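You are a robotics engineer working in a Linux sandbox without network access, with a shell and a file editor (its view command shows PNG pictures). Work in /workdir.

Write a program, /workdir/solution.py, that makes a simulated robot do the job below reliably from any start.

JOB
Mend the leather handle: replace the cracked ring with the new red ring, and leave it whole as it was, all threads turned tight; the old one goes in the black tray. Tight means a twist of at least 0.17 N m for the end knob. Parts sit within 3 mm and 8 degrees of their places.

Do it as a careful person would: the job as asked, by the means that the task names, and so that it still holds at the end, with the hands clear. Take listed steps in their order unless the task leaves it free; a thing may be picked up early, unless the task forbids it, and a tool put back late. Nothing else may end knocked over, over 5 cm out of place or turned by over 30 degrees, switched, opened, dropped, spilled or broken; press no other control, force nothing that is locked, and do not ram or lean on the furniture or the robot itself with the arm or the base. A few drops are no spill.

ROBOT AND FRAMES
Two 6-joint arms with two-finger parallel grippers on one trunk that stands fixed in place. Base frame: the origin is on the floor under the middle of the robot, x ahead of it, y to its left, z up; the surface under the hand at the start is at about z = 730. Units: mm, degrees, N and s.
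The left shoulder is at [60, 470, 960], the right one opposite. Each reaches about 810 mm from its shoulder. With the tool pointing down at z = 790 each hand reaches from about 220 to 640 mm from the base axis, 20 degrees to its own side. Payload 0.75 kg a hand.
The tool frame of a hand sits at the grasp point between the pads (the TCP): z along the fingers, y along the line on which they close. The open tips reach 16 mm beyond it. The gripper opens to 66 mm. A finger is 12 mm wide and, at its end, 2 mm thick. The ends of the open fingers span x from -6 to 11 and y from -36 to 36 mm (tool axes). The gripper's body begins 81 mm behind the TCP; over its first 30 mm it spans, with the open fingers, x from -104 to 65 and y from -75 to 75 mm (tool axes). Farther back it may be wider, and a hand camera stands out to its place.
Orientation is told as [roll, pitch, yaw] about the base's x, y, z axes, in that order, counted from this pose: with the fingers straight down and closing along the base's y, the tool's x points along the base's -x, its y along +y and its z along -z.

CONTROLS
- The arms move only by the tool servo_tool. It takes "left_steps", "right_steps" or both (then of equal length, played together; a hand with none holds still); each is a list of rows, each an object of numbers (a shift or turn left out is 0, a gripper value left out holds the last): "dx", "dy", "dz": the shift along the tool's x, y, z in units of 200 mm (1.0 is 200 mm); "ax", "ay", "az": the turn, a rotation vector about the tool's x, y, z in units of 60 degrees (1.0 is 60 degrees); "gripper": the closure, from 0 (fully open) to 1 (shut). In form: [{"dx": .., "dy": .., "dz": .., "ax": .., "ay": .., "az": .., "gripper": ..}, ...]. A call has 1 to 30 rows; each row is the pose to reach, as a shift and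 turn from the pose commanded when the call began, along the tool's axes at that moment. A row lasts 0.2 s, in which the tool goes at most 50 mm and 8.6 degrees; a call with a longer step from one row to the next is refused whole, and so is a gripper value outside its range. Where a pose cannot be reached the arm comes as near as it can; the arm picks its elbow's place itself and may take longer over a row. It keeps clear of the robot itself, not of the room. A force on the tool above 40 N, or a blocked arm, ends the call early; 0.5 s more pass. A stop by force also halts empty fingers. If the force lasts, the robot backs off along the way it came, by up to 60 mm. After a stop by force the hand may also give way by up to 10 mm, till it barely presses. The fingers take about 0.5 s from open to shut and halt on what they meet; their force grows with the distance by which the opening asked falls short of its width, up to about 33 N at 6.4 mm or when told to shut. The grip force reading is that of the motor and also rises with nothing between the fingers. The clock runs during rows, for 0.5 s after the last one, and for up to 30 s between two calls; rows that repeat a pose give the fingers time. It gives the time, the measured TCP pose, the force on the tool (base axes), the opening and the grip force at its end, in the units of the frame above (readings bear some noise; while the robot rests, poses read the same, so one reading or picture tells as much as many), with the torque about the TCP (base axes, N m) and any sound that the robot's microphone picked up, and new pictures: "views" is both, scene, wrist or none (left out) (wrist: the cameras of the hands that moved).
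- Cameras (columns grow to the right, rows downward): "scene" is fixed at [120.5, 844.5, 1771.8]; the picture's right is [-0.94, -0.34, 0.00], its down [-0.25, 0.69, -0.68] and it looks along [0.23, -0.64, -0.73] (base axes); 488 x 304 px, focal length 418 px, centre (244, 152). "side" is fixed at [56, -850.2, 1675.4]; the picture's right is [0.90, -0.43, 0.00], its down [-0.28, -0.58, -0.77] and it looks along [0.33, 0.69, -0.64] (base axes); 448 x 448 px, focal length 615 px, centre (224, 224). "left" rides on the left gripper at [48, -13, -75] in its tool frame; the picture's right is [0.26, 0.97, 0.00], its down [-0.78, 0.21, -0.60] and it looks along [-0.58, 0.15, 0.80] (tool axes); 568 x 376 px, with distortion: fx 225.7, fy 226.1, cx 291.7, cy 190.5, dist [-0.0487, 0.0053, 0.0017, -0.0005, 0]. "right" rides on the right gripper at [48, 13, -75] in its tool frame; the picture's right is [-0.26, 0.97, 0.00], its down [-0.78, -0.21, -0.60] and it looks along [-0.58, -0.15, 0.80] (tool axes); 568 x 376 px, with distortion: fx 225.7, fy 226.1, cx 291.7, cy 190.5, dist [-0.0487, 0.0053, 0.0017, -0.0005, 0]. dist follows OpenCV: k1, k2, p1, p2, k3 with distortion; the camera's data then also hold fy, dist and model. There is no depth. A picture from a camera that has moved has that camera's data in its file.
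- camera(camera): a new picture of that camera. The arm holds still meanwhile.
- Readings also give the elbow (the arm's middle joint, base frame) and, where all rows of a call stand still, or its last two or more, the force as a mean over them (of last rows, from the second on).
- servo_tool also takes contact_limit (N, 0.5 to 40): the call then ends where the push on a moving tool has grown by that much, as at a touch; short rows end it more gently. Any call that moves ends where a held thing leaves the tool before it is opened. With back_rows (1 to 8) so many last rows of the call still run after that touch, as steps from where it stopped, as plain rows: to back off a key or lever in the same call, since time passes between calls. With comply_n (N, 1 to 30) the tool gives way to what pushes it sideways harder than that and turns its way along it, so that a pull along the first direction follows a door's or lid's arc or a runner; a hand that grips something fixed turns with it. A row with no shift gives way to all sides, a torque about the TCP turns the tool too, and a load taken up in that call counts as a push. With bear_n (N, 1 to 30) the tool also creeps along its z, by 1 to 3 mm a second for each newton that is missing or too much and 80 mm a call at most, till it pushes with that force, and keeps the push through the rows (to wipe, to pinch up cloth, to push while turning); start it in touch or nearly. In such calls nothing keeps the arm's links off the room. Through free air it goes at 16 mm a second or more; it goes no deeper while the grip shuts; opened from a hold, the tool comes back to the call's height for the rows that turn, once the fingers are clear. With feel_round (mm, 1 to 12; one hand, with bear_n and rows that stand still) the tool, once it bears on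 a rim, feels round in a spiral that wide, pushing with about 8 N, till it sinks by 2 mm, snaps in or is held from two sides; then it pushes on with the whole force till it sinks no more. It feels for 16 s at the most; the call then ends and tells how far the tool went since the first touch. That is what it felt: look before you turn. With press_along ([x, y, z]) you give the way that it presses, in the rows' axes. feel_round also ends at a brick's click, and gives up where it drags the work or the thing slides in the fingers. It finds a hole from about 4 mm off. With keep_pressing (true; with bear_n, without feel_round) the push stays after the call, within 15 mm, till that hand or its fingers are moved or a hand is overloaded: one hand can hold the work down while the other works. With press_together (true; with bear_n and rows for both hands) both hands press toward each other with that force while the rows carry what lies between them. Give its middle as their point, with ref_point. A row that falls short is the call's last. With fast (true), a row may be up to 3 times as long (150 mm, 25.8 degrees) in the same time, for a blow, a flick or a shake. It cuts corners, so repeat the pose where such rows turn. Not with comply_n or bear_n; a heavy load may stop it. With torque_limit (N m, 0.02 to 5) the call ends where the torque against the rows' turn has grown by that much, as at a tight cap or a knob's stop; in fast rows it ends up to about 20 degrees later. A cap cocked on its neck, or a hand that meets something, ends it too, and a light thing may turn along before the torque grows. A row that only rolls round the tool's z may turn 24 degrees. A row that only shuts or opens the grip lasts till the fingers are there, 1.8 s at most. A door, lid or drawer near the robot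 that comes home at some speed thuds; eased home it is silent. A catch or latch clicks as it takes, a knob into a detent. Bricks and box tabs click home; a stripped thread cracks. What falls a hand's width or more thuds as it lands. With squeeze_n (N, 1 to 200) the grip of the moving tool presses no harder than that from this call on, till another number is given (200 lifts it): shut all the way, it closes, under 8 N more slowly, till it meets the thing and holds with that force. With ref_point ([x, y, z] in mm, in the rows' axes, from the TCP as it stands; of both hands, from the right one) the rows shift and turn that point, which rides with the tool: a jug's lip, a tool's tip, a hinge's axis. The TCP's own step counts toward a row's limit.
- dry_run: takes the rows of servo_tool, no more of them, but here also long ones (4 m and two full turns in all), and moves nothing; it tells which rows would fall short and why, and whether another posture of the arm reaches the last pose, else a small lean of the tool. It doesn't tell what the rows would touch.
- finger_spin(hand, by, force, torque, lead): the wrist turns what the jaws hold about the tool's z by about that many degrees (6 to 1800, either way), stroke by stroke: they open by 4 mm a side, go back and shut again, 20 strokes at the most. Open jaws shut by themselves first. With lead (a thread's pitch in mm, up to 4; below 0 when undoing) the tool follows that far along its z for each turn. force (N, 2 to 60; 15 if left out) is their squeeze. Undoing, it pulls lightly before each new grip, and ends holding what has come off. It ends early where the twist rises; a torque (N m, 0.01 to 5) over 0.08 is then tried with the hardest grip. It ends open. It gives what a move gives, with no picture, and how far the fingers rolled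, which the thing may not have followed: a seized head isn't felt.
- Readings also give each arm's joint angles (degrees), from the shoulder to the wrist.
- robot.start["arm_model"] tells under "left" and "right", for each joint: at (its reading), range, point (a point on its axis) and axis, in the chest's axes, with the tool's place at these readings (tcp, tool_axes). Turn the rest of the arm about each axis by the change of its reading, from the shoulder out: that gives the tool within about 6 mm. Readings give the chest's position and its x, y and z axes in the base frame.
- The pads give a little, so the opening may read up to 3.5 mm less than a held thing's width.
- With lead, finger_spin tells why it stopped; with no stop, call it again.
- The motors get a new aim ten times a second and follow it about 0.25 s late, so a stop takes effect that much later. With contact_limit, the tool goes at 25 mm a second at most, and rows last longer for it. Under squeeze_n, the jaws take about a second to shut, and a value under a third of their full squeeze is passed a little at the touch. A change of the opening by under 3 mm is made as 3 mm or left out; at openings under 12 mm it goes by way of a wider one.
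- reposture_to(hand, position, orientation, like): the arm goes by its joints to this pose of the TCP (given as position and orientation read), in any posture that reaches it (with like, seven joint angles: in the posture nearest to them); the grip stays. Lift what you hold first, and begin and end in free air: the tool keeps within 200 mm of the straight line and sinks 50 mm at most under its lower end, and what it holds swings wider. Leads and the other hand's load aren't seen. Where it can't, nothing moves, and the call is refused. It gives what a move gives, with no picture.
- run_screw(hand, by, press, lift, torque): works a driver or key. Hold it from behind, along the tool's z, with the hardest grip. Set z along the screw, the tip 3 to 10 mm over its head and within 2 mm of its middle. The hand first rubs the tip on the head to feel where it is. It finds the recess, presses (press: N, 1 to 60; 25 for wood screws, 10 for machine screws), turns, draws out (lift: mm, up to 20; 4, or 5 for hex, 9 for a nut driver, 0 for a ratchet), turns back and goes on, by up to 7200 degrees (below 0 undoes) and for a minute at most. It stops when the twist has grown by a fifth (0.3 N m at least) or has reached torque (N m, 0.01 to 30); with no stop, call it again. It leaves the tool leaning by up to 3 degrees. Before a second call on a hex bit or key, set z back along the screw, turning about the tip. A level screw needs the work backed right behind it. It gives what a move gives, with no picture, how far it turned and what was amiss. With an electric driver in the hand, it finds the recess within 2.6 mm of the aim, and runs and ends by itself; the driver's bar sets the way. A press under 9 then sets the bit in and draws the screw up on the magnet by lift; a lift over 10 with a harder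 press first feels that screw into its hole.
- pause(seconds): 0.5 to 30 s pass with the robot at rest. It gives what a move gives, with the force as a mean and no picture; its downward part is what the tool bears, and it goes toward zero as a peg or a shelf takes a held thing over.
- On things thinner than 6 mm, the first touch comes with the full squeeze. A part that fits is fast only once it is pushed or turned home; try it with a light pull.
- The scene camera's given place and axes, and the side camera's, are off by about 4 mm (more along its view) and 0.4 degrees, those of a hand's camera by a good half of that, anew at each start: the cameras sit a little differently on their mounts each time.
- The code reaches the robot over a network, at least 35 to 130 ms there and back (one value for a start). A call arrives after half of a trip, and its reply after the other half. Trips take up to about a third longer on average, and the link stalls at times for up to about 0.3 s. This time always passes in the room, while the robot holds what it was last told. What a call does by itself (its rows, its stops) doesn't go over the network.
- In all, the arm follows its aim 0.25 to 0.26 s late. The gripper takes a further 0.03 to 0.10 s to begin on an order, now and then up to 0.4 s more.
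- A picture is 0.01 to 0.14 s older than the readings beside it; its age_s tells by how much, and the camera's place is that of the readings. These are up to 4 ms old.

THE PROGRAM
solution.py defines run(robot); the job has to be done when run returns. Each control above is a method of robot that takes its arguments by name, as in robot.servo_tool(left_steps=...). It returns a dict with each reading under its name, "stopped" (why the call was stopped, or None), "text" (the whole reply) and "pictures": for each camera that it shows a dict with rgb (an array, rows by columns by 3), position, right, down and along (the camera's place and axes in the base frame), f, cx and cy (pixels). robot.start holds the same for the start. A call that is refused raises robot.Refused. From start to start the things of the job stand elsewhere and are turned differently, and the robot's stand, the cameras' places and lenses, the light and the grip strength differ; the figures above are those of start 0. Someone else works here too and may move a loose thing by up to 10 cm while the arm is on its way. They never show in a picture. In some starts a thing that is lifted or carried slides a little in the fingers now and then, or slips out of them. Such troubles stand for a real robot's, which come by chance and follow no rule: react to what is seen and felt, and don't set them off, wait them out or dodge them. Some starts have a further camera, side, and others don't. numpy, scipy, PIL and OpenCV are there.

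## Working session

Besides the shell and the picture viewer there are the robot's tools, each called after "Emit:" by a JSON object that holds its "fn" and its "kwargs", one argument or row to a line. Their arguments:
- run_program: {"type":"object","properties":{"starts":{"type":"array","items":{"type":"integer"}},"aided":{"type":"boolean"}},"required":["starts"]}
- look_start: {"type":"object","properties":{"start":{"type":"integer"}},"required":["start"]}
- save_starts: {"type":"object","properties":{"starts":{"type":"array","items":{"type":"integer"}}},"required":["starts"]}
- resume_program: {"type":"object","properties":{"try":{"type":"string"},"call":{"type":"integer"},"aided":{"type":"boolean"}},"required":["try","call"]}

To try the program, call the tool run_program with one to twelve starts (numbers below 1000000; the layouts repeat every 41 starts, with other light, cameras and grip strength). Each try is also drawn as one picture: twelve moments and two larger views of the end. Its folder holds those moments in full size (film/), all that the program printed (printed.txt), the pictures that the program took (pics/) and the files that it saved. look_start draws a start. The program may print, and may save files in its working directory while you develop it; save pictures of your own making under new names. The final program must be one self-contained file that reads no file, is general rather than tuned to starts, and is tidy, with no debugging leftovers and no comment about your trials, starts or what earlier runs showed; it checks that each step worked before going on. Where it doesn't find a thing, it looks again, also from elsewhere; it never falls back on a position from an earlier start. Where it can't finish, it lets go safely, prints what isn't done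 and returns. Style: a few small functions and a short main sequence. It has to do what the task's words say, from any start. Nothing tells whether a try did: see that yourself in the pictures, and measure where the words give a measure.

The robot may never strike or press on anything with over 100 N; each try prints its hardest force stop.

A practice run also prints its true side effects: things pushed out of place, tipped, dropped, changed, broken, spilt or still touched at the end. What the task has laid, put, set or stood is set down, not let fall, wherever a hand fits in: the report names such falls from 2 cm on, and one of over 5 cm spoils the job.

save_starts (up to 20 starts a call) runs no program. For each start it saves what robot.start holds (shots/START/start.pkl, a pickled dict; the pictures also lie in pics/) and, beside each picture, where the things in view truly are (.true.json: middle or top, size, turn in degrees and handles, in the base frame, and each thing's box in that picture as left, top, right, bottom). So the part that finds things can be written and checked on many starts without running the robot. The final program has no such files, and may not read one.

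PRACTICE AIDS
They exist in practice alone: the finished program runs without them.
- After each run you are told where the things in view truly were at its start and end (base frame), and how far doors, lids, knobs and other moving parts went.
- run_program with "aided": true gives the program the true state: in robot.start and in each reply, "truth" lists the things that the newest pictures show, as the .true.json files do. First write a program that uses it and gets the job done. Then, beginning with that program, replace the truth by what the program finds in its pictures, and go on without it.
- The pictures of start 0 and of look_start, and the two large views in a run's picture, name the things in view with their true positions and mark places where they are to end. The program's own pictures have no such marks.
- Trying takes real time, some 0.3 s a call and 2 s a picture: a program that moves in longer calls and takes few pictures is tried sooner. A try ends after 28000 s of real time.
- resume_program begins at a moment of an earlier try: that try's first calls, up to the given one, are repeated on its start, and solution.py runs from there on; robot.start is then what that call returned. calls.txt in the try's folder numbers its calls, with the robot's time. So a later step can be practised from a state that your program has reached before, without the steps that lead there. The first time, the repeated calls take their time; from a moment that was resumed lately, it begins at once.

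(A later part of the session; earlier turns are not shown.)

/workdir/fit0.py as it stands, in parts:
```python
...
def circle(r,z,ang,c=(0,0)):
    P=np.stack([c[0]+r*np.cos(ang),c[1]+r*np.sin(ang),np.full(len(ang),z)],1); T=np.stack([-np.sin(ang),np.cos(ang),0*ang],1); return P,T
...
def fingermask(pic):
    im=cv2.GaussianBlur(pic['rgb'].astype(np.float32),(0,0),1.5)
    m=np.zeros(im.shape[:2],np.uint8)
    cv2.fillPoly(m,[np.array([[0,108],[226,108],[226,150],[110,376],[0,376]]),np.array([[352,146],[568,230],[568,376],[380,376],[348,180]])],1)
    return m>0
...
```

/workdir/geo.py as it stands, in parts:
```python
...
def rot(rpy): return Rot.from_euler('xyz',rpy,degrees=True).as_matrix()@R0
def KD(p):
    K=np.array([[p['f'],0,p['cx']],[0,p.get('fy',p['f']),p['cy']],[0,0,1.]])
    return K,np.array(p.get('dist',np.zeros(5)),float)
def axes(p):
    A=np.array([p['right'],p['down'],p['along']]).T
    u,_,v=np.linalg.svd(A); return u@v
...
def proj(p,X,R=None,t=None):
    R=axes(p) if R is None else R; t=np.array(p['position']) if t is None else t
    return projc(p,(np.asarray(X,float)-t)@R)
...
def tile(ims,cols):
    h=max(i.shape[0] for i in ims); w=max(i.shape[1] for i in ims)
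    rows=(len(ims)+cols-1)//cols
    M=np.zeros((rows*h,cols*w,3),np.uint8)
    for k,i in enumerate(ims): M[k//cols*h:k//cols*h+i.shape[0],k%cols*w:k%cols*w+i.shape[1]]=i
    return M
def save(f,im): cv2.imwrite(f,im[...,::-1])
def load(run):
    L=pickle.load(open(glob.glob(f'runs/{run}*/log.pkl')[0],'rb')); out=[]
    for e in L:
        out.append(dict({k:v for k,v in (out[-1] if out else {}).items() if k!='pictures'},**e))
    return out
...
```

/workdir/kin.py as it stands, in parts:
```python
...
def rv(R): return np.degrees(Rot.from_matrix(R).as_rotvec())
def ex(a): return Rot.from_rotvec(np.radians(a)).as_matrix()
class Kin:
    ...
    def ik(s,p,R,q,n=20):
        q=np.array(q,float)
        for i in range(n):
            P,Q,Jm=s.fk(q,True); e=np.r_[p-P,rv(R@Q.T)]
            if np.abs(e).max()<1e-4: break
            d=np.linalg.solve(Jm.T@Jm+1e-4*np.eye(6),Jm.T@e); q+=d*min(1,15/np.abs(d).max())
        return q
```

View /workdir/v/a.png

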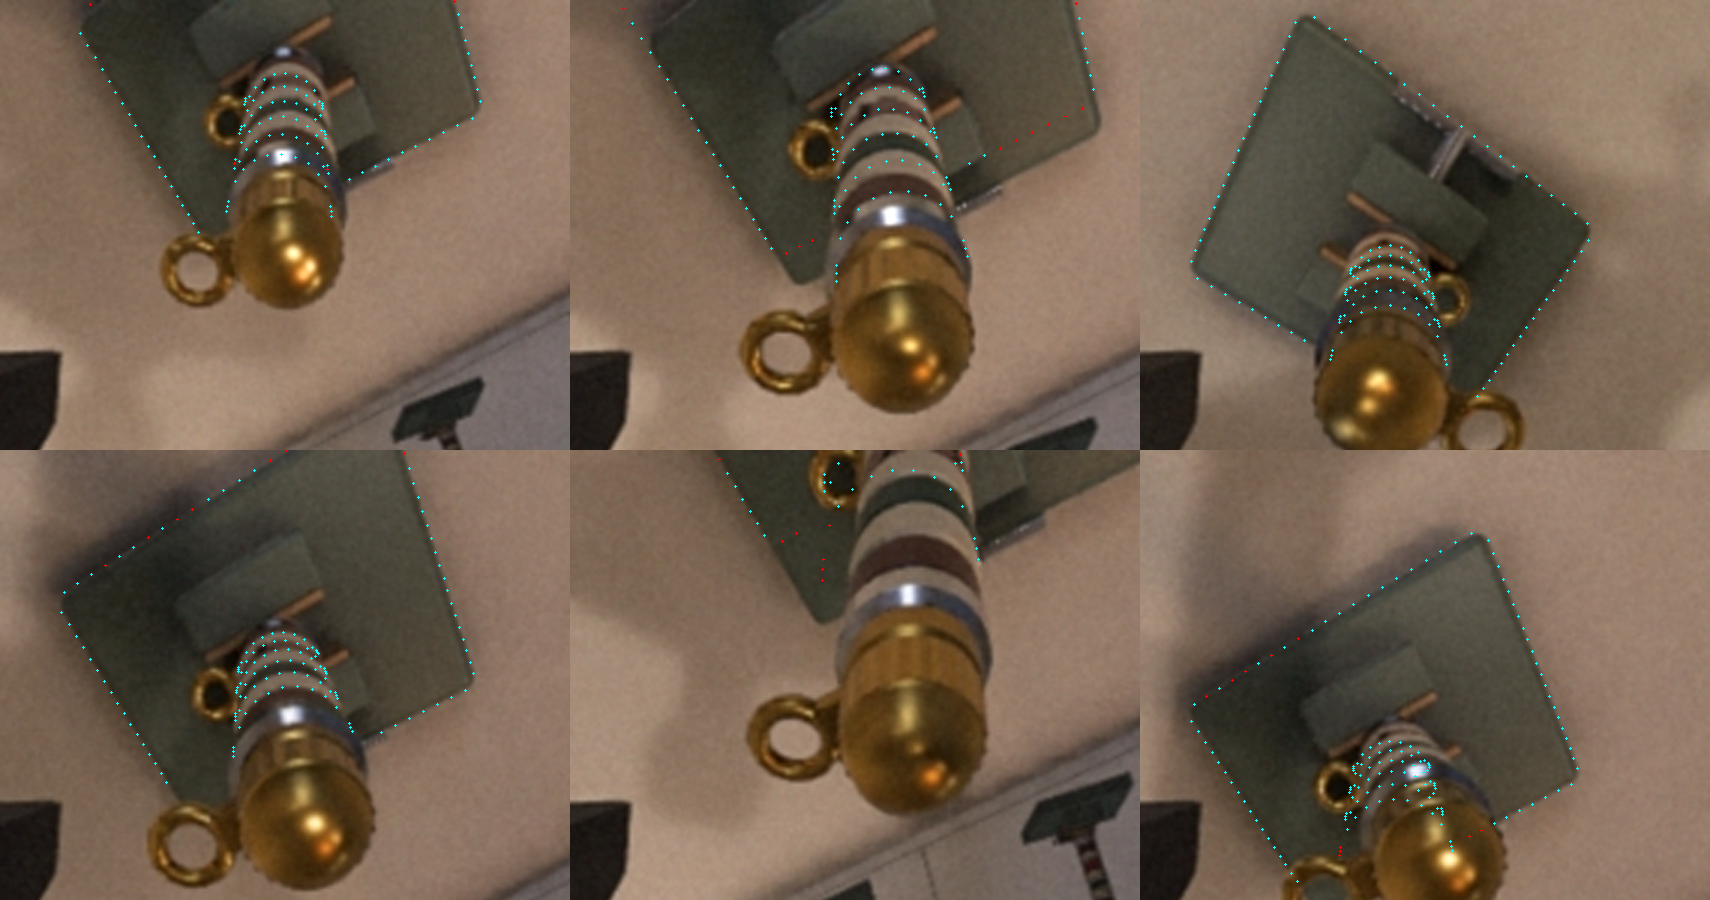

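```bash
cd /workdir; cat > ba.py <<'E'
from geo import *
from kin import *
from fit0 import fingermask
from scipy.optimize import least_squares
from scipy.sparse import lil_matrix
import sys
def tracks(pics,mask):
    sift=cv2.SIFT_create(contrastThreshold=0.015); F=[]
    for p in pics:
        g=cv2.resize(cv2.cvtColor(p['rgb'],cv2.COLOR_RGB2GRAY),None,fx=2,fy=2,interpolation=cv2.INTER_CUBIC)
        k,d=sift.detectAndCompute(g,cv2.resize((~mask).astype(np.uint8),None,fx=2,fy=2))
        u=(np.array([x.pt for x in k])-.25+.5)/2-.5; K,D=KD(p)
        F.append((cv2.undistortPointsIter(u[:,None],K,D,None,None,(3,30,1e-8))[:,0] if hasattr(cv2,'undistortPointsIter') else cv2.undistortPoints(u[:,None],K,D)[:,0],d))
    par={}
    def find(a):
        while par.setdefault(a,a)!=a: a=par[a]
        return a
    bf=cv2.BFMatcher()
    for i in range(len(F)):
        for j in range(i):
            m=[a for a,b in bf.knnMatch(F[i][1],F[j][1],k=2) if a.distance<.65*b.distance]
            if len(m)<15: continue
            a=np.array([F[i][0][x.queryIdx] for x in m]); b=np.array([F[j][0][x.trainIdx] for x in m])
            E,ok=cv2.findEssentialMat(a,b,np.eye(3),cv2.RANSAC,.999,1/226)
            for x,o in zip(m,ok[:,0]):
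                if o: par[find((i,x.queryIdx))]=find((j,x.trainIdx))
    T={}
    for a in list(par): T.setdefault(find(a),[]).append(a)
    return [[(i,F[i][0][k]) for i,k in t] for t in T.values() if len(t)>=5 and len({i for i,_ in t})==len(t)]
def ba(pics,mask):
    T=tracks(pics,mask); n=len(pics)
    Rs=np.array([axes(p) for p in pics]); ts=np.array([p['position'] for p in pics])
    X=[];ci=[];pi=[];uv=[]
    for t in T:
        i,u=t[0]; d=Rs[i]@np.r_[u,1]; d/=np.linalg.norm(d); X.append(np.r_[u,1/450])
        for i,u in t: ci.append(i);pi.append(len(X)-1);uv.append(u)
    ref=np.array([t[0][0] for t in T]); X=np.array(X);ci=np.array(ci);pi=np.array(pi);uv=np.array(uv)
    C=np.zeros((n,6)); X[:,2]*=100
    def res(C,X):
        R=ex(C[:,3:])@Rs; t=ts+C[:,:3]
        d=np.einsum('nij,nj->ni',Rs[ref],np.c_[X[:,:2],np.ones(len(X))])[pi]+(X[pi,2]/100)[:,None]*(ts[ref][pi]-t[ci])
        c=np.einsum('nji,nj->ni',R[ci],d); return (c[:,:2]/c[:,2:]-uv)*226
    for it in range(40):
        r=res(C,X); s=max(.3,10*.75**it); w=1/(1+(r**2).sum(1)/s**2)
        Jc=np.stack([(res(C+np.eye(6)[k]*1e-4,X)-r)/1e-4 for k in range(6)],2); Jx=np.stack([(res(C,X+np.eye(3)[k]*1e-6)-r)/1e-6 for k in range(3)],2)
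        pr=np.array([1,1,1,2,2,2])*(.3/4)**2*(100 if it<5 else 1)
        U=np.zeros((n,6,6))+np.diag(pr); V=np.zeros((len(X),3,3))+np.eye(3)*1; W=np.zeros((n,len(X),6,3)); gc=C*pr; gx=np.zeros_like(X)
        np.add.at(U,ci,np.einsum('n,nki,nkj->nij',w,Jc,Jc)); np.add.at(V,pi,np.einsum('n,nki,nkj->nij',w,Jx,Jx)); W[ci,pi]=np.einsum('n,nki,nkj->nij',w,Jc,Jx)
        np.add.at(gc,ci,np.einsum('n,nki,nk->ni',w,Jc,r)); np.add.at(gx,pi,np.einsum('n,nki,nk->ni',w,Jx,r))
        Vi=np.linalg.inv(V); Y=np.einsum('cpij,pjk->cpik',W,Vi)
        S=-Y.transpose(0,2,1,3).reshape(6*n,-1)@W.transpose(0,2,1,3).reshape(6*n,-1).T
        for c in range(n): S[6*c:6*c+6,6*c:6*c+6]+=U[c]
        dc=-np.linalg.solve(S,(gc-np.einsum('cpik,pk->ci',Y,gx)).ravel()).reshape(n,6)
        dx=-np.einsum('pij,pj->pi',Vi,gx+np.einsum('cpij,ci->pj',W,dc)); C+=dc; X+=dx
    print('tracks',len(X),'med res',np.median(np.linalg.norm(r,axis=1)))
    return ex(C[:,3:])@Rs,ts+C[:,:3],np.bincount(ci,w>.3,n)
if __name__=='__main__':
  np.set_printoptions(precision=2,floatmode='fixed',sign=' ')
  for run in sys.argv[1:]:
    L=load(run); S=[e for e in L[1:] if 'left' in e['pictures']]; pics=[e['pictures']['left'] for e in S]; K=Kin(L[0],'left')
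    R,t,cnt=ba(pics,fingermask(pics[0])); pickle.dump((R,t,cnt),open(f'v/ba_{run}.pkl','wb'))
    for e,p,Ri,ti,c in zip(S,pics,R,t,cnt):
        E=Ri@axes(p).T; tcp=ti+E@(e['left_position']-p['position']); q=np.array(e['left_joint angles'])[J]
        qm=K.ik(np.array(e['left_position']),rot(e['left_orientation']),q); qt=K.ik(tcp,E@rot(e['left_orientation']),q)
        print(f"{e['tag']:15s}{c:4.0f}",'rot',rv(E),'tcp',tcp-e['left_position'],'dq',qt-qm)
E
python3 ba.py 006_start13 006_start20
```

```text
tracks 375 med res 0.21491926115072313
high            109 rot [ 0.27  0.01  0.22] tcp [-0.09  2.39  1.54] dq [-0.10 -0.27  0.07 -0.19  0.41  0.14]
ref             181 rot [ 0.22 -0.03 -0.09] tcp [-0.03 -0.22 -0.56] dq [ 0.09  0.15 -0.13 -0.17  0.13  0.03]
j0+1            175 rot [ 0.22 -0.04 -0.19] tcp [-0.83 -1.16 -0.55] dq [ 0.24  0.19 -0.19 -0.19  0.15  0.10]
j0-1            163 rot [ 0.19  0.01  0.00] tcp [ 0.74  0.19 -0.60] dq [-0.04  0.19 -0.18 -0.11  0.15 -0.01]
j1+1            140 rot [ 0.23  0.03 -0.14] tcp [ 0.05 -0.66 -1.49] dq [ 0.09  0.30 -0.18 -0.12  0.08 -0.02]
j1-1            185 rot [ 0.12 -0.06 -0.13] tcp [-0.14 -0.22  0.61] dq [ 0.08  0.02 -0.16 -0.12  0.19 -0.03]
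j2+1            150 rot [ 0.23  0.04 -0.10] tcp [-0.16 -0.00 -0.81] dq [ 0.06  0.14 -0.07 -0.12  0.13 -0.01]
j2-1            164 rot [ 0.13 -0.04 -0.11] tcp [ 0.28 -0.43  1.08] dq [ 0.05  0.10 -0.37 -0.10  0.34 -0.05]
j3+1            164 rot [ 0.07  0.09 -0.11] tcp [-0.38 -0.41 -0.09] dq [ 0.05  0.09 -0.13  0.04  0.16 -0.07]
j3-1            182 rot [ 0.44 -0.22 -0.14] tcp [ 0.74  0.43 -0.14] dq [ 0.08  0.16 -0.23 -0.47  0.28  0.04]
j4+1            169 rot [ 0.44  0.20 -0.09] tcp [-0.62  0.63 -0.48] dq [ 0.06  0.15 -0.18 -0.12  0.50 -0.01]
j4-1            165 rot [ 0.09 -0.09 -0.11] tcp [ 0.17 -0.48 -0.25] dq [ 0.07  0.11 -0.12 -0.13  0.02 -0.01]
j5+1            164 rot [ 0.20  0.01 -0.04] tcp [-0.02 -0.13 -0.32] dq [ 0.06  0.13 -0.16 -0.13  0.19  0.05]
j5-1            182 rot [ 0.26 -0.02 -0.31] tcp [-0.03 -0.30 -0.51] dq [ 0.08  0.18 -0.19 -0.15  0.19 -0.20]
yaw-120           0 rot [ 0.00  0.00  0.00] tcp [ 0.00  0.00  0.00] dq [ 0.00 -0.00 -0.00 -0.00  0.00 -0.00]
yaw-60           15 rot [-0.26  0.20 -0.35] tcp [-1.91  0.33  0.69] dq [ 0.02 -0.38  0.47  0.33 -0.17 -0.38]
yaw0             85 rot [ 0.16  0.05 -0.10] tcp [-0.01  0.08 -0.09] dq [ 0.02  0.10 -0.15 -0.06  0.20 -0.07]
yaw60            18 rot [ 0.07  0.35 -0.15] tcp [ 1.41  3.34  0.03] dq [-0.48 -0.15  0.23  0.23  0.19 -0.67]
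yaw120            3 rot [ 0.07  0.58  1.15] tcp [-2.66 -0.29  1.77] dq [ 0.10 -0.05 -0.26  0.41  0.73  1.19]
lean-20         110 rot [ 0.29 -0.07 -0.12] tcp [-0.13 -1.18 -1.05] dq [ 0.21  0.30 -0.26 -0.32  0.14  0.20]
lean0            95 rot [ 0.15  0.10 -0.12] tcp [-0.32  0.54  0.04] dq [-0.00 -0.00 -0.00 -0.02  0.18 -0.12]
lean10           45 rot [ 0.11  0.17 -0.06] tcp [-0.08  0.74  0.17] dq [-0.07  0.01 -0.02  0.04  0.21 -0.13]
off[-40, 0, 0]   90 rot [ 0.41 -0.01 -0.13] tcp [-0.11 -0.54 -0.78] dq [ 0.16  0.30 -0.31 -0.27  0.34  0.10]
off[40, 0, 0]   123 rot [ 0.21  0.05 -0.04] tcp [ 0.07 -0.11 -0.75] dq [ 0.05  0.18 -0.16 -0.12  0.16  0.03]
off[0, 40, 0]   108 rot [ 0.19  0.09 -0.20] tcp [-0.97  0.33 -2.34] dq [ 0.08  0.07  0.34 -0.05 -0.21 -0.11]
off[0, -40, 0]   67 rot [ 0.26 -0.13 -0.03] tcp [ 1.11 -0.81  1.00] dq [ 0.05  0.33 -0.73 -0.27  0.53  0.06]
off[0, 0, 60]   114 rot [ 0.23 -0.03 -0.00] tcp [-0.44  1.82  0.41] dq [-0.03 -0.24  0.25 -0.16  0.14 -0.03]
tracks 998 med res 0.2158709596221005
high            303 rot [-0.13 -0.09  0.12] tcp [ 1.86  0.10  1.82] dq [-0.18  0.12 -0.50  0.04  0.23 -0.07]
ref             380 rot [-0.24 -0.21 -0.15] tcp [-0.19 -0.41  0.60] dq [ 0.04 -0.19  0.22  0.04 -0.34 -0.12]
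j0+1            366 rot [-0.27 -0.22 -0.15] tcp [-0.21 -0.55  0.62] dq [ 0.04 -0.20  0.23  0.06 -0.37 -0.12]
j0-1            423 rot [-0.25 -0.18 -0.16] tcp [ 0.05 -0.52  0.75] dq [ 0.01 -0.15  0.12  0.07 -0.28 -0.16]
j1+1            379 rot [-0.23 -0.24 -0.22] tcp [-0.75 -0.47 -0.04] dq [ 0.10 -0.25  0.44  0.01 -0.52 -0.12]
j1-1            402 rot [-0.26 -0.22 -0.17] tcp [ 0.01 -0.57  0.86] dq [ 0.03 -0.17  0.13  0.05 -0.30 -0.15]
j2+1            400 rot [-0.21 -0.15 -0.15] tcp [-0.11 -0.32  0.31] dq [ 0.01 -0.15  0.20  0.07 -0.31 -0.16]
j2-1            384 rot [-0.32 -0.24 -0.15] tcp [ 0.46 -1.01  1.58] dq [ 0.01 -0.12 -0.08  0.08 -0.21 -0.15]
j3+1            389 rot [-0.35 -0.08 -0.10] tcp [-0.36 -0.73  0.60] dq [ 0.01 -0.17  0.18  0.21 -0.31 -0.13]
j3-1            377 rot [-0.11 -0.34 -0.20] tcp [ 0.51 -0.11  0.79] dq [ 0.02 -0.15  0.12 -0.14 -0.29 -0.15]
j4+1            438 rot [-0.12 -0.07 -0.13] tcp [-0.52 -0.10  0.60] dq [ 0.03 -0.17  0.16  0.06 -0.13 -0.12]
j4-1            386 rot [-0.32 -0.25 -0.17] tcp [ 0.11 -0.88  0.74] dq [ 0.04 -0.15  0.14  0.07 -0.40 -0.14]
j5+1            394 rot [-0.37 -0.29  0.11] tcp [ 0.62 -0.81  0.58] dq [ 0.00 -0.13  0.14  0.03 -0.47  0.11]
j5-1            410 rot [-0.22 -0.20 -0.20] tcp [-0.01 -0.49  0.64] dq [ 0.02 -0.15  0.14  0.05 -0.29 -0.19]
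yaw-120           0 rot [ 0.00  0.00  0.00] tcp [ 0.00  0.00  0.00] dq [ 0.00 -0.00  0.00  0.00 -0.00  0.00]
yaw-60           36 rot [-0.32  0.17 -0.37] tcp [-2.23  0.68  0.12] dq [-0.01 -0.54  0.86  0.34 -0.43 -0.41]
yaw0            197 rot [-0.12 -0.22  0.01] tcp [ 0.49 -0.26 -0.95] dq [ 0.01 -0.05  0.26 -0.07 -0.45  0.03]
yaw60            58 rot [ 0.48 -1.02  0.16] tcp [ 0.25  0.93 -3.79] dq [ 0.34 -0.29  1.21 -1.08 -1.28  0.63]
yaw120           12 rot [ 0.67 -0.20  0.49] tcp [ 0.91  2.90 -0.51] dq [-0.07 -0.04  0.17 -0.61  0.22  0.49]
lean-20         298 rot [-0.38 -0.14 -0.30] tcp [-1.23 -1.02  2.60] dq [ 0.09 -0.36  0.09  0.28 -0.11 -0.30]
lean0           202 rot [-0.12 -0.28  0.01] tcp [ 0.53 -0.23 -1.34] dq [ 0.02 -0.07  0.37 -0.11 -0.58  0.04]
lean10          148 rot [ 0.00 -0.33  0.18] tcp [ 0.26  0.06 -3.34] dq [ 0.05 -0.15  0.88 -0.19 -0.95  0.25]
off[-40, 0, 0]  269 rot [-0.29 -0.14 -0.29] tcp [-1.10 -0.80  2.39] dq [ 0.12 -0.32  0.04  0.11 -0.03 -0.19]
off[40, 0, 0]   310 rot [ 0.03 -0.13 -0.00] tcp [ 0.55 -0.13 -0.84] dq [ 0.01  0.07  0.05 -0.11 -0.20  0.02]
off[0, 40, 0]   296 rot [ 0.03 -0.12 -0.19] tcp [ 0.33  0.31  0.34] dq [-0.03 -0.05  0.01 -0.07 -0.03 -0.21]
off[0, -40, 0]  277 rot [-0.42 -0.00 -0.11] tcp [ 0.22 -1.47  1.43] dq [-0.02  0.00 -0.24  0.30 -0.08 -0.17]
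off[0, 0, 60]   286 rot [-0.08 -0.03  0.17] tcp [ 3.46 -0.28  1.85] dq [-0.29  0.51 -1.12  0.06  0.52 -0.13]
```

```bash
cd /workdir; cat > t6.py <<'E'
from geo import *
ims=[]
L=load('004'); P=[(e,e['pictures']['left']) for e in L[1:] if e['pictures']]
L2=load('006_start13'); P2=[(e,e['pictures']['left']) for e in L2[1:] if e['pictures']]
for e,p in [P2[16],P[8]]:
    S=8; x0,y0=170,95
    im=(255*(p['rgb'][y0:y0+95,x0:x0+220]/255.)**.55).astype(np.uint8)
    im=cv2.resize(im,None,fx=S,fy=S,interpolation=cv2.INTER_CUBIC)
    R=rot(e['left_orientation']); w=e['left_width']/2
    for x in(-6,0,6):
        for y in(-w,w):
            for z in (16,0):
                u=proj(p,R@[x,y,z]+e['left_position']); cv2.circle(im,tuple(((u-[x0,y0]+.5)*S).astype(int)),3,(0,255,0) if z else (0,255,255),-1)
    ims.append(im)
save('v/a.png',tile(ims,1))
E
rm v/a.png; python3 t6.py
```

```text
(no output)
```

View /workdir/v/a.png

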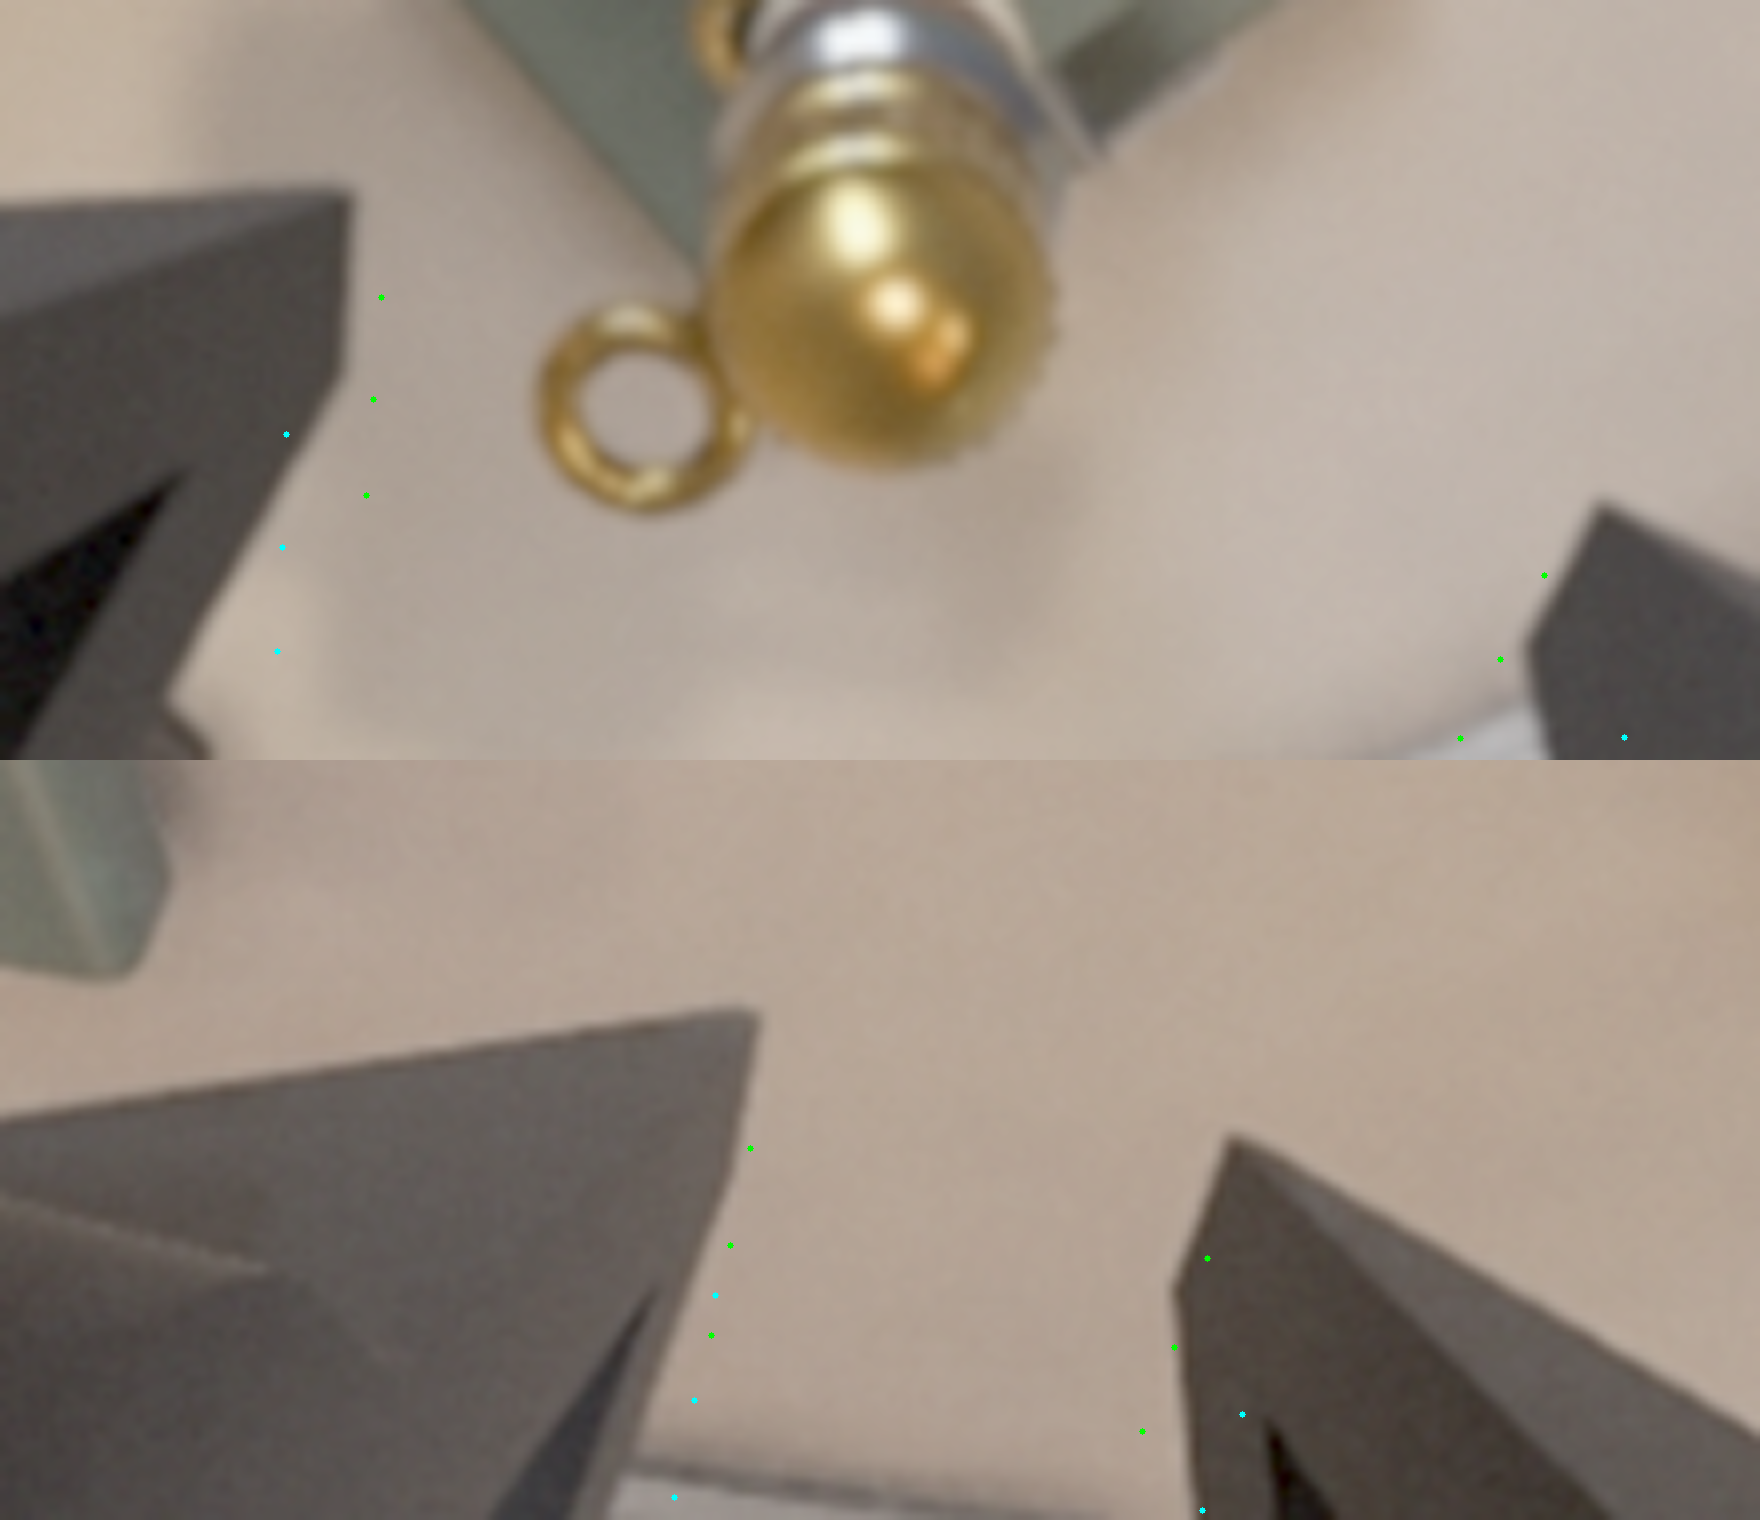

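```bash
cd /workdir; cat > fing.py <<'E'
from geo import *
from kin import *
from scipy.ndimage import gaussian_filter1d
from scipy.optimize import least_squares
def fmodel(g,w):
    xa,xb,k,th,m,kf,gap=g; P=[];T=[];G=[]
    for s in(-1,1):
        h=w/2
        for j,(a,b,n) in enumerate([((xa-2,h,16),(xb+2,h,16),6),((xb-k*4,h+gap*4,12),(xb-k*40,h+gap*40,-24),10),((xa-kf*25,h+th+m*25,-9),(xa-kf*3,h+th+m*3,13),10)]):
            a=np.array(a)*[1,s,1]; b=np.array(b)*[1,s,1]
            for u in np.linspace(0,1,n): P.append(a+(b-a)*u); T.append(s*(b-a)/np.linalg.norm(b-a)); G.append(j+3*(s>0))
    return np.array(P),np.array(T),np.array(G)
def fedges(pic,img,R,t,P,T,rng):
    u=proj(pic,P,R,t); d=proj(pic,P+.1*T,R,t)-u; n=np.stack([d[:,1],-d[:,0]],1); n/=np.linalg.norm(n,axis=1)[:,None]
    s=np.arange(-rng-2,rng+2.01,.5); uv=(u[:,None]+n[:,None]*s[None,:,None]).astype(np.float32)
    g=gaussian_filter1d(cv2.remap(img,uv[...,0],uv[...,1],cv2.INTER_LINEAR),1.5,axis=1,order=1)
    k=np.argmax(g[:,3:-3],1)+3; i=np.arange(len(k))
    a,b,c=g[i,k-1],g[i,k],g[i,k+1]; off=s[k]+.5*np.clip(.5*(a-c)/(a-2*b+c-1e-9),-1,1)
    return u+n*off[:,None],n,np.clip(b/8,0,1)
if __name__=='__main__':
  np.set_printoptions(precision=2)
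  D=[]
  for s in range(40):
    d=pickle.load(open(f'shots/{s}/start.pkl','rb'))
    for side in('left','right'):
        p=d['pictures'][side]; R=rot(d[side+'_orientation'])
        D.append(dict(p=p,R=R.T@axes(p),t=R.T@(p['position']-d[side+'_position']),img=cv2.GaussianBlur(p['rgb'].astype(np.float32).mean(2),(0,0),.7),w=d[side+'_width'],x=np.zeros(6)))
  print(np.mean([d['t'] for d in D[::2]],0),np.mean([d['t'] for d in D[1::2]],0)); np.set_printoptions(precision=4); print(np.mean([d['R'] for d in D[::2]],0),np.mean([d['R'] for d in D[1::2]],0)); np.set_printoptions(precision=3)
  g=np.array([11.4,0,.3,2,.45,.0,0])
  def res(d,x,g): return ((proj(d['p'],fmodel(g,d['w'])[0],ex(x[3:])@d['R'],d['t']+x[:3])-d['e'])*d['n']).sum(1)*d['wt']
  for rng in(14,10,6,4,2,2):
    for d in D:
        P,T,G=fmodel(g,d['w']); x=d['x']; d['e'],d['n'],d['wt']=fedges(d['p'],d['img'],ex(x[3:])@d['R'],d['t']+x[:3],P,T,rng)
    for it in range(4):
        A=np.eye(7)*1e-3; b=np.zeros(7); st=[]
        for d in D:
            x=d['x']; r=res(d,x,g); W=1/(1+(r/(rng*.2))**2); pr=np.array([1/4,1/4,1/4,25,25,25])*.1
            Jx=np.stack([(res(d,x+np.eye(6)[k]*1e-4,g)-r)/1e-4 for k in range(6)],1); Jg=np.stack([(res(d,x,g+np.eye(7)[k]*1e-4)-r)/1e-4 for k in range(7)],1)
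            Vi=np.linalg.inv(Jx.T*W@Jx+np.diag(pr)); B=Jg.T*W@Jx; gx=Jx.T@(W*r)+pr*x
            A+=Jg.T*W@Jg-B@Vi@B.T; b+=Jg.T@(W*r)-B@Vi@gx; st.append((Vi,B,gx))
        dg=-np.linalg.solve(A+np.diag([0,0,0,0,0,1e9 if rng>5 else 0,1e9 if rng>5 else 0])+np.diag([1e9,0,0,0,0,0,0]),b); g=g+dg
        for d,(Vi,B,gx) in zip(D,st): d['x']=d['x']-Vi@(gx+B.T@dg)
    X=np.array([d['x'] for d in D]); r=np.array([res(d,d['x'],g) for d in D])
    print(rng,g,'mean',X[::2].mean(0),X[1::2].mean(0),'sd',X.std(0),'res',np.median(np.abs(r)),np.median(np.abs(r),1).max())
  print(np.median(r[::2],0)); print(np.abs(X).max(0))
E
python3 fing.py
```

```text
[ 48.73 -12.14 -73.86] [ 46.67  13.13 -75.52]
[[ 0.2558 -0.7757 -0.5769]
 [ 0.9667  0.2053  0.1527]
 [ 0.     -0.5967  0.8024]] [[-0.256  -0.7757 -0.5768]
 [ 0.9667 -0.2055 -0.1527]
 [-0.0001 -0.5967  0.8025]]
14 [11.4   -1.72   0.382  5.109  0.485 -0.    -0.   ] mean [-0.508 -0.46  -3.11   0.085 -0.079 -0.103] [-0.921 -0.804  2.118  0.217  0.04  -0.322] sd [1.893 1.508 5.9   0.633 0.254 0.575] res 0.5134767769336632 1.0031958382960229
10 [11.4   -5.103  0.388  3.376  0.566 -0.     0.   ] mean [-2.328 -0.333 -3.028  0.063 -0.072 -0.065] [-2.06  -0.966  2.592  0.155  0.002 -0.285] sd [2.671 1.874 6.572 0.387 0.177 0.458] res 0.3321395328174713 0.6654229415323969
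6 [11.4   -5.74   0.367  4.311  0.648 -0.    -0.   ] mean [-1.972 -0.315 -2.854  0.034 -0.033 -0.033] [-1.097 -0.922  2.726  0.132 -0.01  -0.201] sd [3.044 2.038 6.518 0.214 0.099 0.278] res 0.18892216006386703 0.47379863529919175
4 [11.4   -5.83   0.282  6.665  0.236 -0.181 -0.026] mean [-0.999 -0.006 -2.394  0.023 -0.036 -0.044] [ 0.099 -1.269  2.632  0.038  0.024 -0.057] sd [2.909 2.159 5.981 0.114 0.07  0.122] res 0.11089747499716271 0.26671097946727296
2 [11.4   -6.245  0.234  7.34   0.057 -0.248 -0.039] mean [-0.845  0.113 -1.904 -0.006 -0.029 -0.018] [ 0.46  -1.305  2.061  0.008  0.023  0.001] sd [2.687 2.121 4.595 0.076 0.055 0.075] res 0.05641330334172971 0.1354367946918293
2 [11.4   -7.035  0.173  6.967 -0.077 -0.308 -0.05 ] mean [-0.945  0.196 -1.885  0.001 -0.026 -0.019] [ 0.625 -1.356  1.571  0.016  0.018  0.007] sd [2.589 2.159 3.986 0.069 0.053 0.069] res 0.05245692839748735 0.1255497905248405
[ 0.     0.     0.     0.     0.     0.     0.     0.     0.062 -0.01   0.    -0.003 -0.007  0.     0.     0.06   0.     0.007  0.001  0.     0.     0.     0.     0.     0.     0.     0.001  0.007
  0.016  0.017  0.     0.001  0.     0.001 -0.006  0.016  0.     0.015  0.003 -0.004  0.032  0.009 -0.02  -0.017 -0.004 -0.009 -0.018  0.     0.    -0.006  0.     0.003]
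[ 9.595  5.526 14.128  0.227  0.169  0.419]
```

```bash
cd /workdir; sed -i 's/n=np.stack(\[d\[:,1\],-d\[:,0\]\],1)/n=np.stack([-d[:,1],d[:,0]],1)/' fing.py; python3 fing.py | tail -9
```

```text
14 [11.4   -3.262  0.166 -7.994  0.839 -0.     0.   ] mean [-3.503  2.131 -1.61   1.084  0.072  0.075] [-1.388 -2.975 -0.326 -1.202  0.307 -0.31 ] sd [2.11  2.941 2.41  1.208 0.374 0.487] res 0.3735229091650951 0.9121761024665298
10 [ 11.4    -3.833   0.171 -15.766   1.083  -0.      0.   ] mean [-3.666  1.991 -1.509  1.002 -0.034  0.09 ] [-1.838 -2.637  0.001 -1.121  0.085 -0.101] sd [2.071 2.562 2.309 1.102 0.209 0.254] res 0.27367729263119445 0.6166362327939083
6 [ 11.4    -4.036   0.172 -18.987   1.18   -0.      0.   ] mean [-3.895  1.839 -1.419  0.935 -0.043  0.02 ] [-2.023 -2.484  0.087 -1.066  0.028 -0.023] sd [2.045 2.416 2.291 1.026 0.118 0.139] res 0.2292315654621726 0.5123446589215211
4 [11.4    2.158  0.322  4.075  0.455 -0.196  0.079] mean [ 2.175 -0.002 -1.202  0.038  0.048 -0.156] [ 4.105 -0.499  0.482 -0.093  0.047  0.167] sd [2.159 1.261 2.36  0.136 0.078 0.199] res 0.09486143663681745 0.2107103579848003
2 [11.4    1.458  0.346  1.574  0.422 -0.203  0.091] mean [ 1.495 -0.011 -1.141 -0.018  0.038 -0.078] [ 3.467 -0.543  0.556 -0.057  0.034  0.058] sd [2.142 1.264 2.373 0.103 0.093 0.141] res 0.06138470819969333 0.10430348659756122
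2 [11.4    1.614  0.346  2.117  0.414 -0.205  0.092] mean [ 1.644 -0.022 -1.142 -0.023  0.043 -0.082] [ 3.622 -0.556  0.558 -0.06   0.034  0.051] sd [2.152 1.264 2.368 0.1   0.093 0.14 ] res 0.061460870462796864 0.10858548224552264
[ 0.069  0.035 -0.016 -0.018 -0.003 -0.042 -0.039 -0.031 -0.043  0.018  0.005 -0.008  0.046 -0.01  -0.009 -0.032  0.025  0.02  -0.005  0.01  -0.025 -0.01  -0.017 -0.056 -0.069 -0.063 -0.021 -0.011
 -0.007 -0.004 -0.014 -0.023 -0.008 -0.011 -0.011  0.006  0.009  0.012 -0.005  0.013  0.036  0.011 -0.034 -0.019 -0.002 -0.004 -0.011 -0.018  0.029  0.012  0.101  0.207]
[8.128 4.393 6.624 0.275 0.245 0.345]
```

```bash
cd /workdir; cat > fit1.py <<'E'
from geo import *
from kin import *
from fit0 import fingermask
from scipy.ndimage import gaussian_filter1d
from scipy.optimize import least_squares
def lathe(prof,c=(0,0),n=48):
    a=np.arange(n)*2*np.pi/n
    return np.vstack([np.c_[c[0]+r*np.cos(a),c[1]+r*np.sin(a),np.full(n,z)] for r,z in prof])
def bodies(g):
    lx,ly,hb,rk,zk,rd,zt,ce,re,ze=g
    base=np.vstack([lathe([(1,0),(2,1),(2,hb-2),(1.4,hb-.6),(0,hb)],(sx*(lx-2),sy*(ly-2)),12) for sx in(-1,1) for sy in(-1,1)])
    knob=lathe([(rk,181),(rk,zk)]+[(rd*np.cos(a),zk+(zt-zk)*np.sin(a)) for a in np.linspace(.1,1.5,10)])
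    eye=lathe([(re-2+2*np.cos(a),ze+2*np.sin(a)) for a in np.linspace(-1.5,1.5,7)],(ce,0))
    stem=lathe([(15,40),(15,170),(12.5,181)])
    screw=np.array([[x,y,z] for x in(-24,24) for y in(40,54) for z in(20,36.)])
    return [base,knob,eye,stem,screw]
G0=np.array([65,50,16,11.3,193,10.5,202,24,9,176.])
def outline(uv,step):
    h=cv2.convexHull(uv.astype(np.float32),returnPoints=False)[:,0]; a,b=h,np.roll(h,-1)
    d=uv[b]-uv[a]; l=np.linalg.norm(d,axis=1); c=np.r_[0,np.cumsum(l)]; s=np.arange(0,c[-1],step); k=np.searchsorted(c,s,'right')-1
    return a[k],b[k],((s-c[k])/l[k])[:,None],np.c_[d[k,1],-d[k,0]]/l[k,None]
def channels(pic):
    im=cv2.GaussianBlur(pic['rgb'].astype(np.float32),(0,0),.7); t=np.median(im[:100].reshape(-1,3),0); im=im/t
    return dict(green=im[...,1]-im[...,0],brass=(im[...,0]+im[...,1])/2-im[...,2],im=im)
def search(img,u,n,rng):
    s=np.arange(-rng-2,rng+2.01,.5); tt=np.c_[-n[:,1],n[:,0]]
    prof=sum(cv2.remap(img,*np.float32(u[:,None]+o*tt[:,None]+n[:,None]*s[None,:,None]).transpose(2,0,1).copy(),cv2.INTER_LINEAR,borderMode=cv2.BORDER_REPLICATE) for o in(-1,0,1))/3
    g=-gaussian_filter1d(prof,1.5,axis=1,order=1)
    if g.ndim==3: g=np.linalg.norm(g,axis=2)
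    k=np.argmax(g[:,3:-3],1)+3; i=np.arange(len(k))
    a,b,c=g[i,k-1],g[i,k],g[i,k+1]; off=s[k]+.5*np.clip(.5*(a-c)/np.minimum(a-2*b+c,-1e-9),-1,1)
    return u+n*off[:,None],np.clip(b/max(np.percentile(b,70),1e-6),0,1)
def measure(pic,ch,R,t,B,rng):
    UV=[proj(pic,b,R,t) for b in B]; fm=fingermask(pic); M=[]
    for i,(c,hid) in enumerate([('green',(1,2,3,4)),('brass',(2,3)),('brass',(1,3))]):
        a,b,k,n=outline(UV[i],2.5); u=UV[i][a]*(1-k)+UV[i][b]*k
        m=np.zeros(fm.shape,np.uint8)
        for h in hid: cv2.fillConvexPoly(m,cv2.convexHull(np.round(UV[h]).astype(np.int32)),1)
        m=(cv2.dilate(m,np.ones((5,5)))>0)|fm; m[:4]=1; m[-1]=1; m[:,[0,-1]]=1
        ok=~m[np.clip(u[:,1].astype(int),0,375),np.clip(u[:,0].astype(int),0,567)]
        if ok.sum()<3: continue
        img=ch[c] if rng>2.5 else ch['im']*np.float32([1,1,1.5])
        e,w=search(img,u[ok],n[ok],rng); M.append((i,a[ok],b[ok],k[ok],n[ok],e,w))
    return M
def resid(pic,R,t,B,M): return np.concatenate([((proj(pic,B[i][a]*(1-k)+B[i][b]*k,R,t)-e)*n).sum(1)*w for i,a,b,k,n,e,w in M])
def moved(R,t,x):
    E=ex(x[3:]); o=np.array([0,0,190.]); return E@R,E@(t-o)+o+x[:3]
def blob(pic,f,uv,hide,S=50):
    f=np.clip(f,0,1)*2-1; f[fingermask(pic)]=0; m=np.zeros(np.add(f.shape,200),np.float32)
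    cv2.fillConvexPoly(m,cv2.convexHull(uv.astype(np.int32)+100),1)
    for h in hide: cv2.fillConvexPoly(m,cv2.convexHull(h.astype(np.int32)+100),0)
    sc=cv2.GaussianBlur(cv2.matchTemplate(np.pad(f,S+100),m,cv2.TM_CCORR),(0,0),2); return (np.array(np.unravel_index(sc.argmax(),sc.shape))-S)[::-1]
def fit(pic,R,t,g=G0):
    ch=channels(pic); B=bodies(g); UV=[proj(pic,b,R,t) for b in B]; lum=ch['im'].mean(2)+.05
    d0=blob(pic,ch['green']/lum/.2,UV[0],[UV[1],UV[3]]); d1=blob(pic,ch['brass']/lum/.5,np.vstack([UV[1],proj(pic,lathe([(11,173)]),R,t)]),[])
    C=np.array([[0,0,10],[0,0,190.]]); tg=proj(pic,C,R,t)+[d0,d1]
    x=least_squares(lambda x:np.r_[(proj(pic,C,*moved(R,t,x))-tg).ravel(),x/[8,8,8,3,3,3]],np.zeros(6)).x
    for rng in(8,6,4,3,2,1.5):
        M=measure(pic,ch,*moved(R,t,x),B,rng)
        x=least_squares(lambda x:np.r_[resid(pic,*moved(R,t,x),B,M),x/[8,8,8,3,3,3]*.3],x,loss='cauchy',f_scale=rng*.25).x
    return *moved(R,t,x),M
if __name__=='__main__':
  import sys
  np.set_printoptions(precision=1,floatmode='fixed',sign=' ')
  g=pickle.load(open('v/g.pkl','rb')) if glob.glob('v/g.pkl') else G0
  for run in sys.argv[1:]:
    L=load(run); T={x['name']:x for x in L[0]['truth'] if 'centre' in x}
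    o=np.r_[T['end knob']['centre'][:2],730]; V=ex([0,0,T['handle vice']['yaw']]); ims=[]; out=[]
    for e in L[1:]:
        if not e['pictures']: continue
        pic=e['pictures']['left']; Rn=axes(pic); tn=np.array(pic['position'])
        try: R,t,M=fit(pic,V.T@Rn,V.T@(tn-o),g)
        except Exception as x: print(x); continue
        E=V@R@Rn.T; tcp=V@t+o+E@(e['left_position']-tn); B=bodies(g)
        print(f"{e['tag']:16s}",'rot',rv(E),'tcp',tcp-e['left_position'],'res',[(len(m[1]),round(float(np.median(resid(pic,R,t,B,[m]))),2)) for m in M])
        out.append(dict(e=e,pic=pic,R=R,t=t,M=M,V=V,o=o))
        im=cv2.resize(pic['rgb'],None,fx=3,fy=3,interpolation=cv2.INTER_CUBIC)
        for i,a,b,k,n,ee,w in M:
            for u in proj(pic,B[i][a]*(1-k)+B[i][b]*k,R,t): cv2.circle(im,tuple(np.round((u+.5)*3-.5).astype(int)),1,(0,255,255),-1)
        ims.append(im[:450,600:1170])
    pickle.dump(out,open(f'v/{run}.pkl','wb'))
  save('v/a.png',tile([ims[i%len(ims)] for i in (0,1,14,16,19,21)],3))
E
rm v/a.png; time python3 fit1.py 006_start13 006_start20 | grep -v '^j[2-5]'
```

```text
high             rot [ 2.7  0.4 -0.5] tcp [ 6.8  0.1 -4.4] res [(70, -0.06), (11, 0.03), (23, 0.37)]
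ref              rot [ 2.6  0.4 -1.0] tcp [ 6.2 -0.3 -4.5] res [(81, -0.1), (16, -0.12), (26, 0.18)]
j0+1             rot [ 2.6  0.4 -1.1] tcp [ 5.5 -1.3 -4.6] res [(83, -0.1), (16, -0.14), (26, 0.23)]
j0-1             rot [ 2.6  0.4 -0.8] tcp [ 7.1 -0.0 -4.8] res [(82, -0.07), (16, -0.18), (26, 0.21)]
j1+1             rot [ 2.6  0.4 -1.1] tcp [ 6.3 -0.4 -5.4] res [(91, -0.09), (18, -0.33), (26, 0.25)]
j1-1             rot [ 2.5  0.4 -1.1] tcp [ 6.2 -0.4 -3.6] res [(81, -0.1), (16, 0.01), (26, 0.17)]
yaw-120          rot [ 1.7  0.2 -0.9] tcp [-1.2  2.9 -3.6] res [(112, -0.03), (19, -0.01), (29, 0.17)]
yaw-60           rot [ 1.8  0.2 -1.0] tcp [ 2.0  0.7 -2.3] res [(118, -0.0), (10, -0.07), (21, 0.16)]
yaw0             rot [ 2.4  0.4 -1.1] tcp [ 5.9  0.5 -4.1] res [(119, -0.07), (14, -0.04), (28, 0.23)]
yaw60            rot [ 1.9  0.4 -0.7] tcp [ 6.3  5.3 -2.0] res [(115, -0.03), (20, -0.0), (35, 0.14)]
yaw120           rot [ 1.6  0.7 -0.7] tcp [ 3.9  9.0 -4.6] res [(80, 0.02), (22, -0.05), (24, 0.88)]
lean-20          rot [ 2.6  0.1 -0.4] tcp [ 5.2 -0.1 -3.0] res [(47, -0.04), (20, -0.14), (25, -0.0)]
lean0            rot [ 2.4  0.5 -1.1] tcp [ 5.5  1.0 -3.7] res [(118, -0.04), (15, -0.06), (28, 0.24)]
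lean10           rot [ 2.0  0.5 -0.9] tcp [ 5.2  2.4 -2.0] res [(95, -0.06), (9, -0.04), (28, 0.25)]
off[-40, 0, 0]   rot [ 2.7  0.8 -1.2] tcp [ 8.2  0.4 -4.2] res [(119, -0.02), (20, -0.05), (22, 0.28)]
off[40, 0, 0]    rot [ 2.2  0.6 -1.0] tcp [ 5.5  2.0 -1.0] res [(47, -0.07), (17, -0.61), (29, 0.15)]
off[0, 40, 0]    rot [ 2.5  0.5 -1.2] tcp [ 5.7  0.2 -3.5] res [(98, -0.01), (13, 0.01)]
off[0, -40, 0]   rot [ 2.4  0.3 -1.0] tcp [ 6.3  0.8 -3.6] res [(59, -0.13), (29, -0.08), (39, 0.35)]
off[0, 0, 60]    rot [ 2.5  0.5 -1.5] tcp [ 6.5 -0.4 -4.4] res [(65, 0.01), (8, -0.16), (22, 0.23)]
high             rot [ 0.3 -2.8  0.2] tcp [  2.0 -10.7  -3.0] res [(60, -0.07), (15, -0.14), (26, 0.32)]
ref              rot [ 0.2 -2.8  0.2] tcp [  2.1 -10.4  -3.0] res [(78, -0.07), (24, -0.13), (32, 0.39)]
j0+1             rot [ 0.2 -2.8  0.1] tcp [  2.0 -10.6  -2.8] res [(78, -0.08), (24, -0.17), (31, 0.4)]
j0-1             rot [ 0.2 -2.8  0.1] tcp [  2.4 -10.7  -3.0] res [(75, -0.07), (24, -0.12), (30, 0.59)]
j1+1             rot [ 0.2 -2.9  0.2] tcp [  2.0 -10.5  -3.3] res [(82, -0.07), (25, -0.12), (32, 0.66)]
j1-1             rot [ 0.2 -2.9  0.2] tcp [  2.1 -10.7  -2.6] res [(76, -0.08), (23, -0.12), (31, 0.47)]
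yaw-120          rot [ 0.4 -2.9  0.3] tcp [-5.5 -6.1 -5.3] res [(107, -0.06), (18, -0.04), (29, 0.33)]
yaw-60           rot [ 0.4 -3.1  0.1] tcp [ -2.8 -11.2  -4.6] res [(86, -0.1), (8, -0.55), (23, 0.29)]
yaw0             rot [ 0.3 -3.0  0.2] tcp [  2.3 -10.0  -4.9] res [(109, -0.06), (23, -0.06), (32, 0.54)]
yaw60            rot [ 0.3 -3.1  0.3] tcp [ 4.5 -5.7 -4.4] res [(104, -0.06), (22, -0.05), (30, 0.23)]
yaw120           rot [14.2 -3.9 -4.7] tcp [ 1.2 -8.8 -8.8] res [(56, -0.03), (28, 0.0)]
lean-20          rot [ 0.1 -2.8  0.4] tcp [  0.8 -11.2   0.5] res [(42, -0.04), (27, -0.19), (32, 0.13)]
lean0            rot [ 0.3 -3.0  0.2] tcp [  2.3 -10.1  -4.9] res [(108, -0.09), (22, -0.05), (31, 0.54)]
lean10           rot [ 0.3 -3.1  0.4] tcp [ 1.6 -9.5 -6.6] res [(117, -0.07), (17, -0.03), (32, 0.27)]
off[-40, 0, 0]   rot [ 0.1 -2.4 -0.4] tcp [  2.3 -10.8  -2.0] res [(113, 0.02), (15, -0.32), (26, 0.06)]
off[40, 0, 0]    rot [ 0.6 -3.3  1.6] tcp [ 0.5 -7.9  1.4] res [(27, -0.05), (15, -0.33), (37, -0.02)]
off[0, 40, 0]    rot [ 0.6 -2.7  0.2] tcp [  2.8 -11.1  -3.5] res [(86, -0.04), (17, 0.03)]
off[0, -40, 0]   rot [ 0.1 -2.9  0.1] tcp [  1.8 -10.9  -3.4] res [(48, -0.08), (35, -0.11), (38, 0.42)]
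off[0, 0, 60]    rot [ 0.4 -2.8  0.4] tcp [  2.7 -11.3  -4.1] res [(51, -0.05), (11, -0.03), (25, 0.31)]
real	0m6.558s
user	0m6.434s
sys	0m0.348s
```

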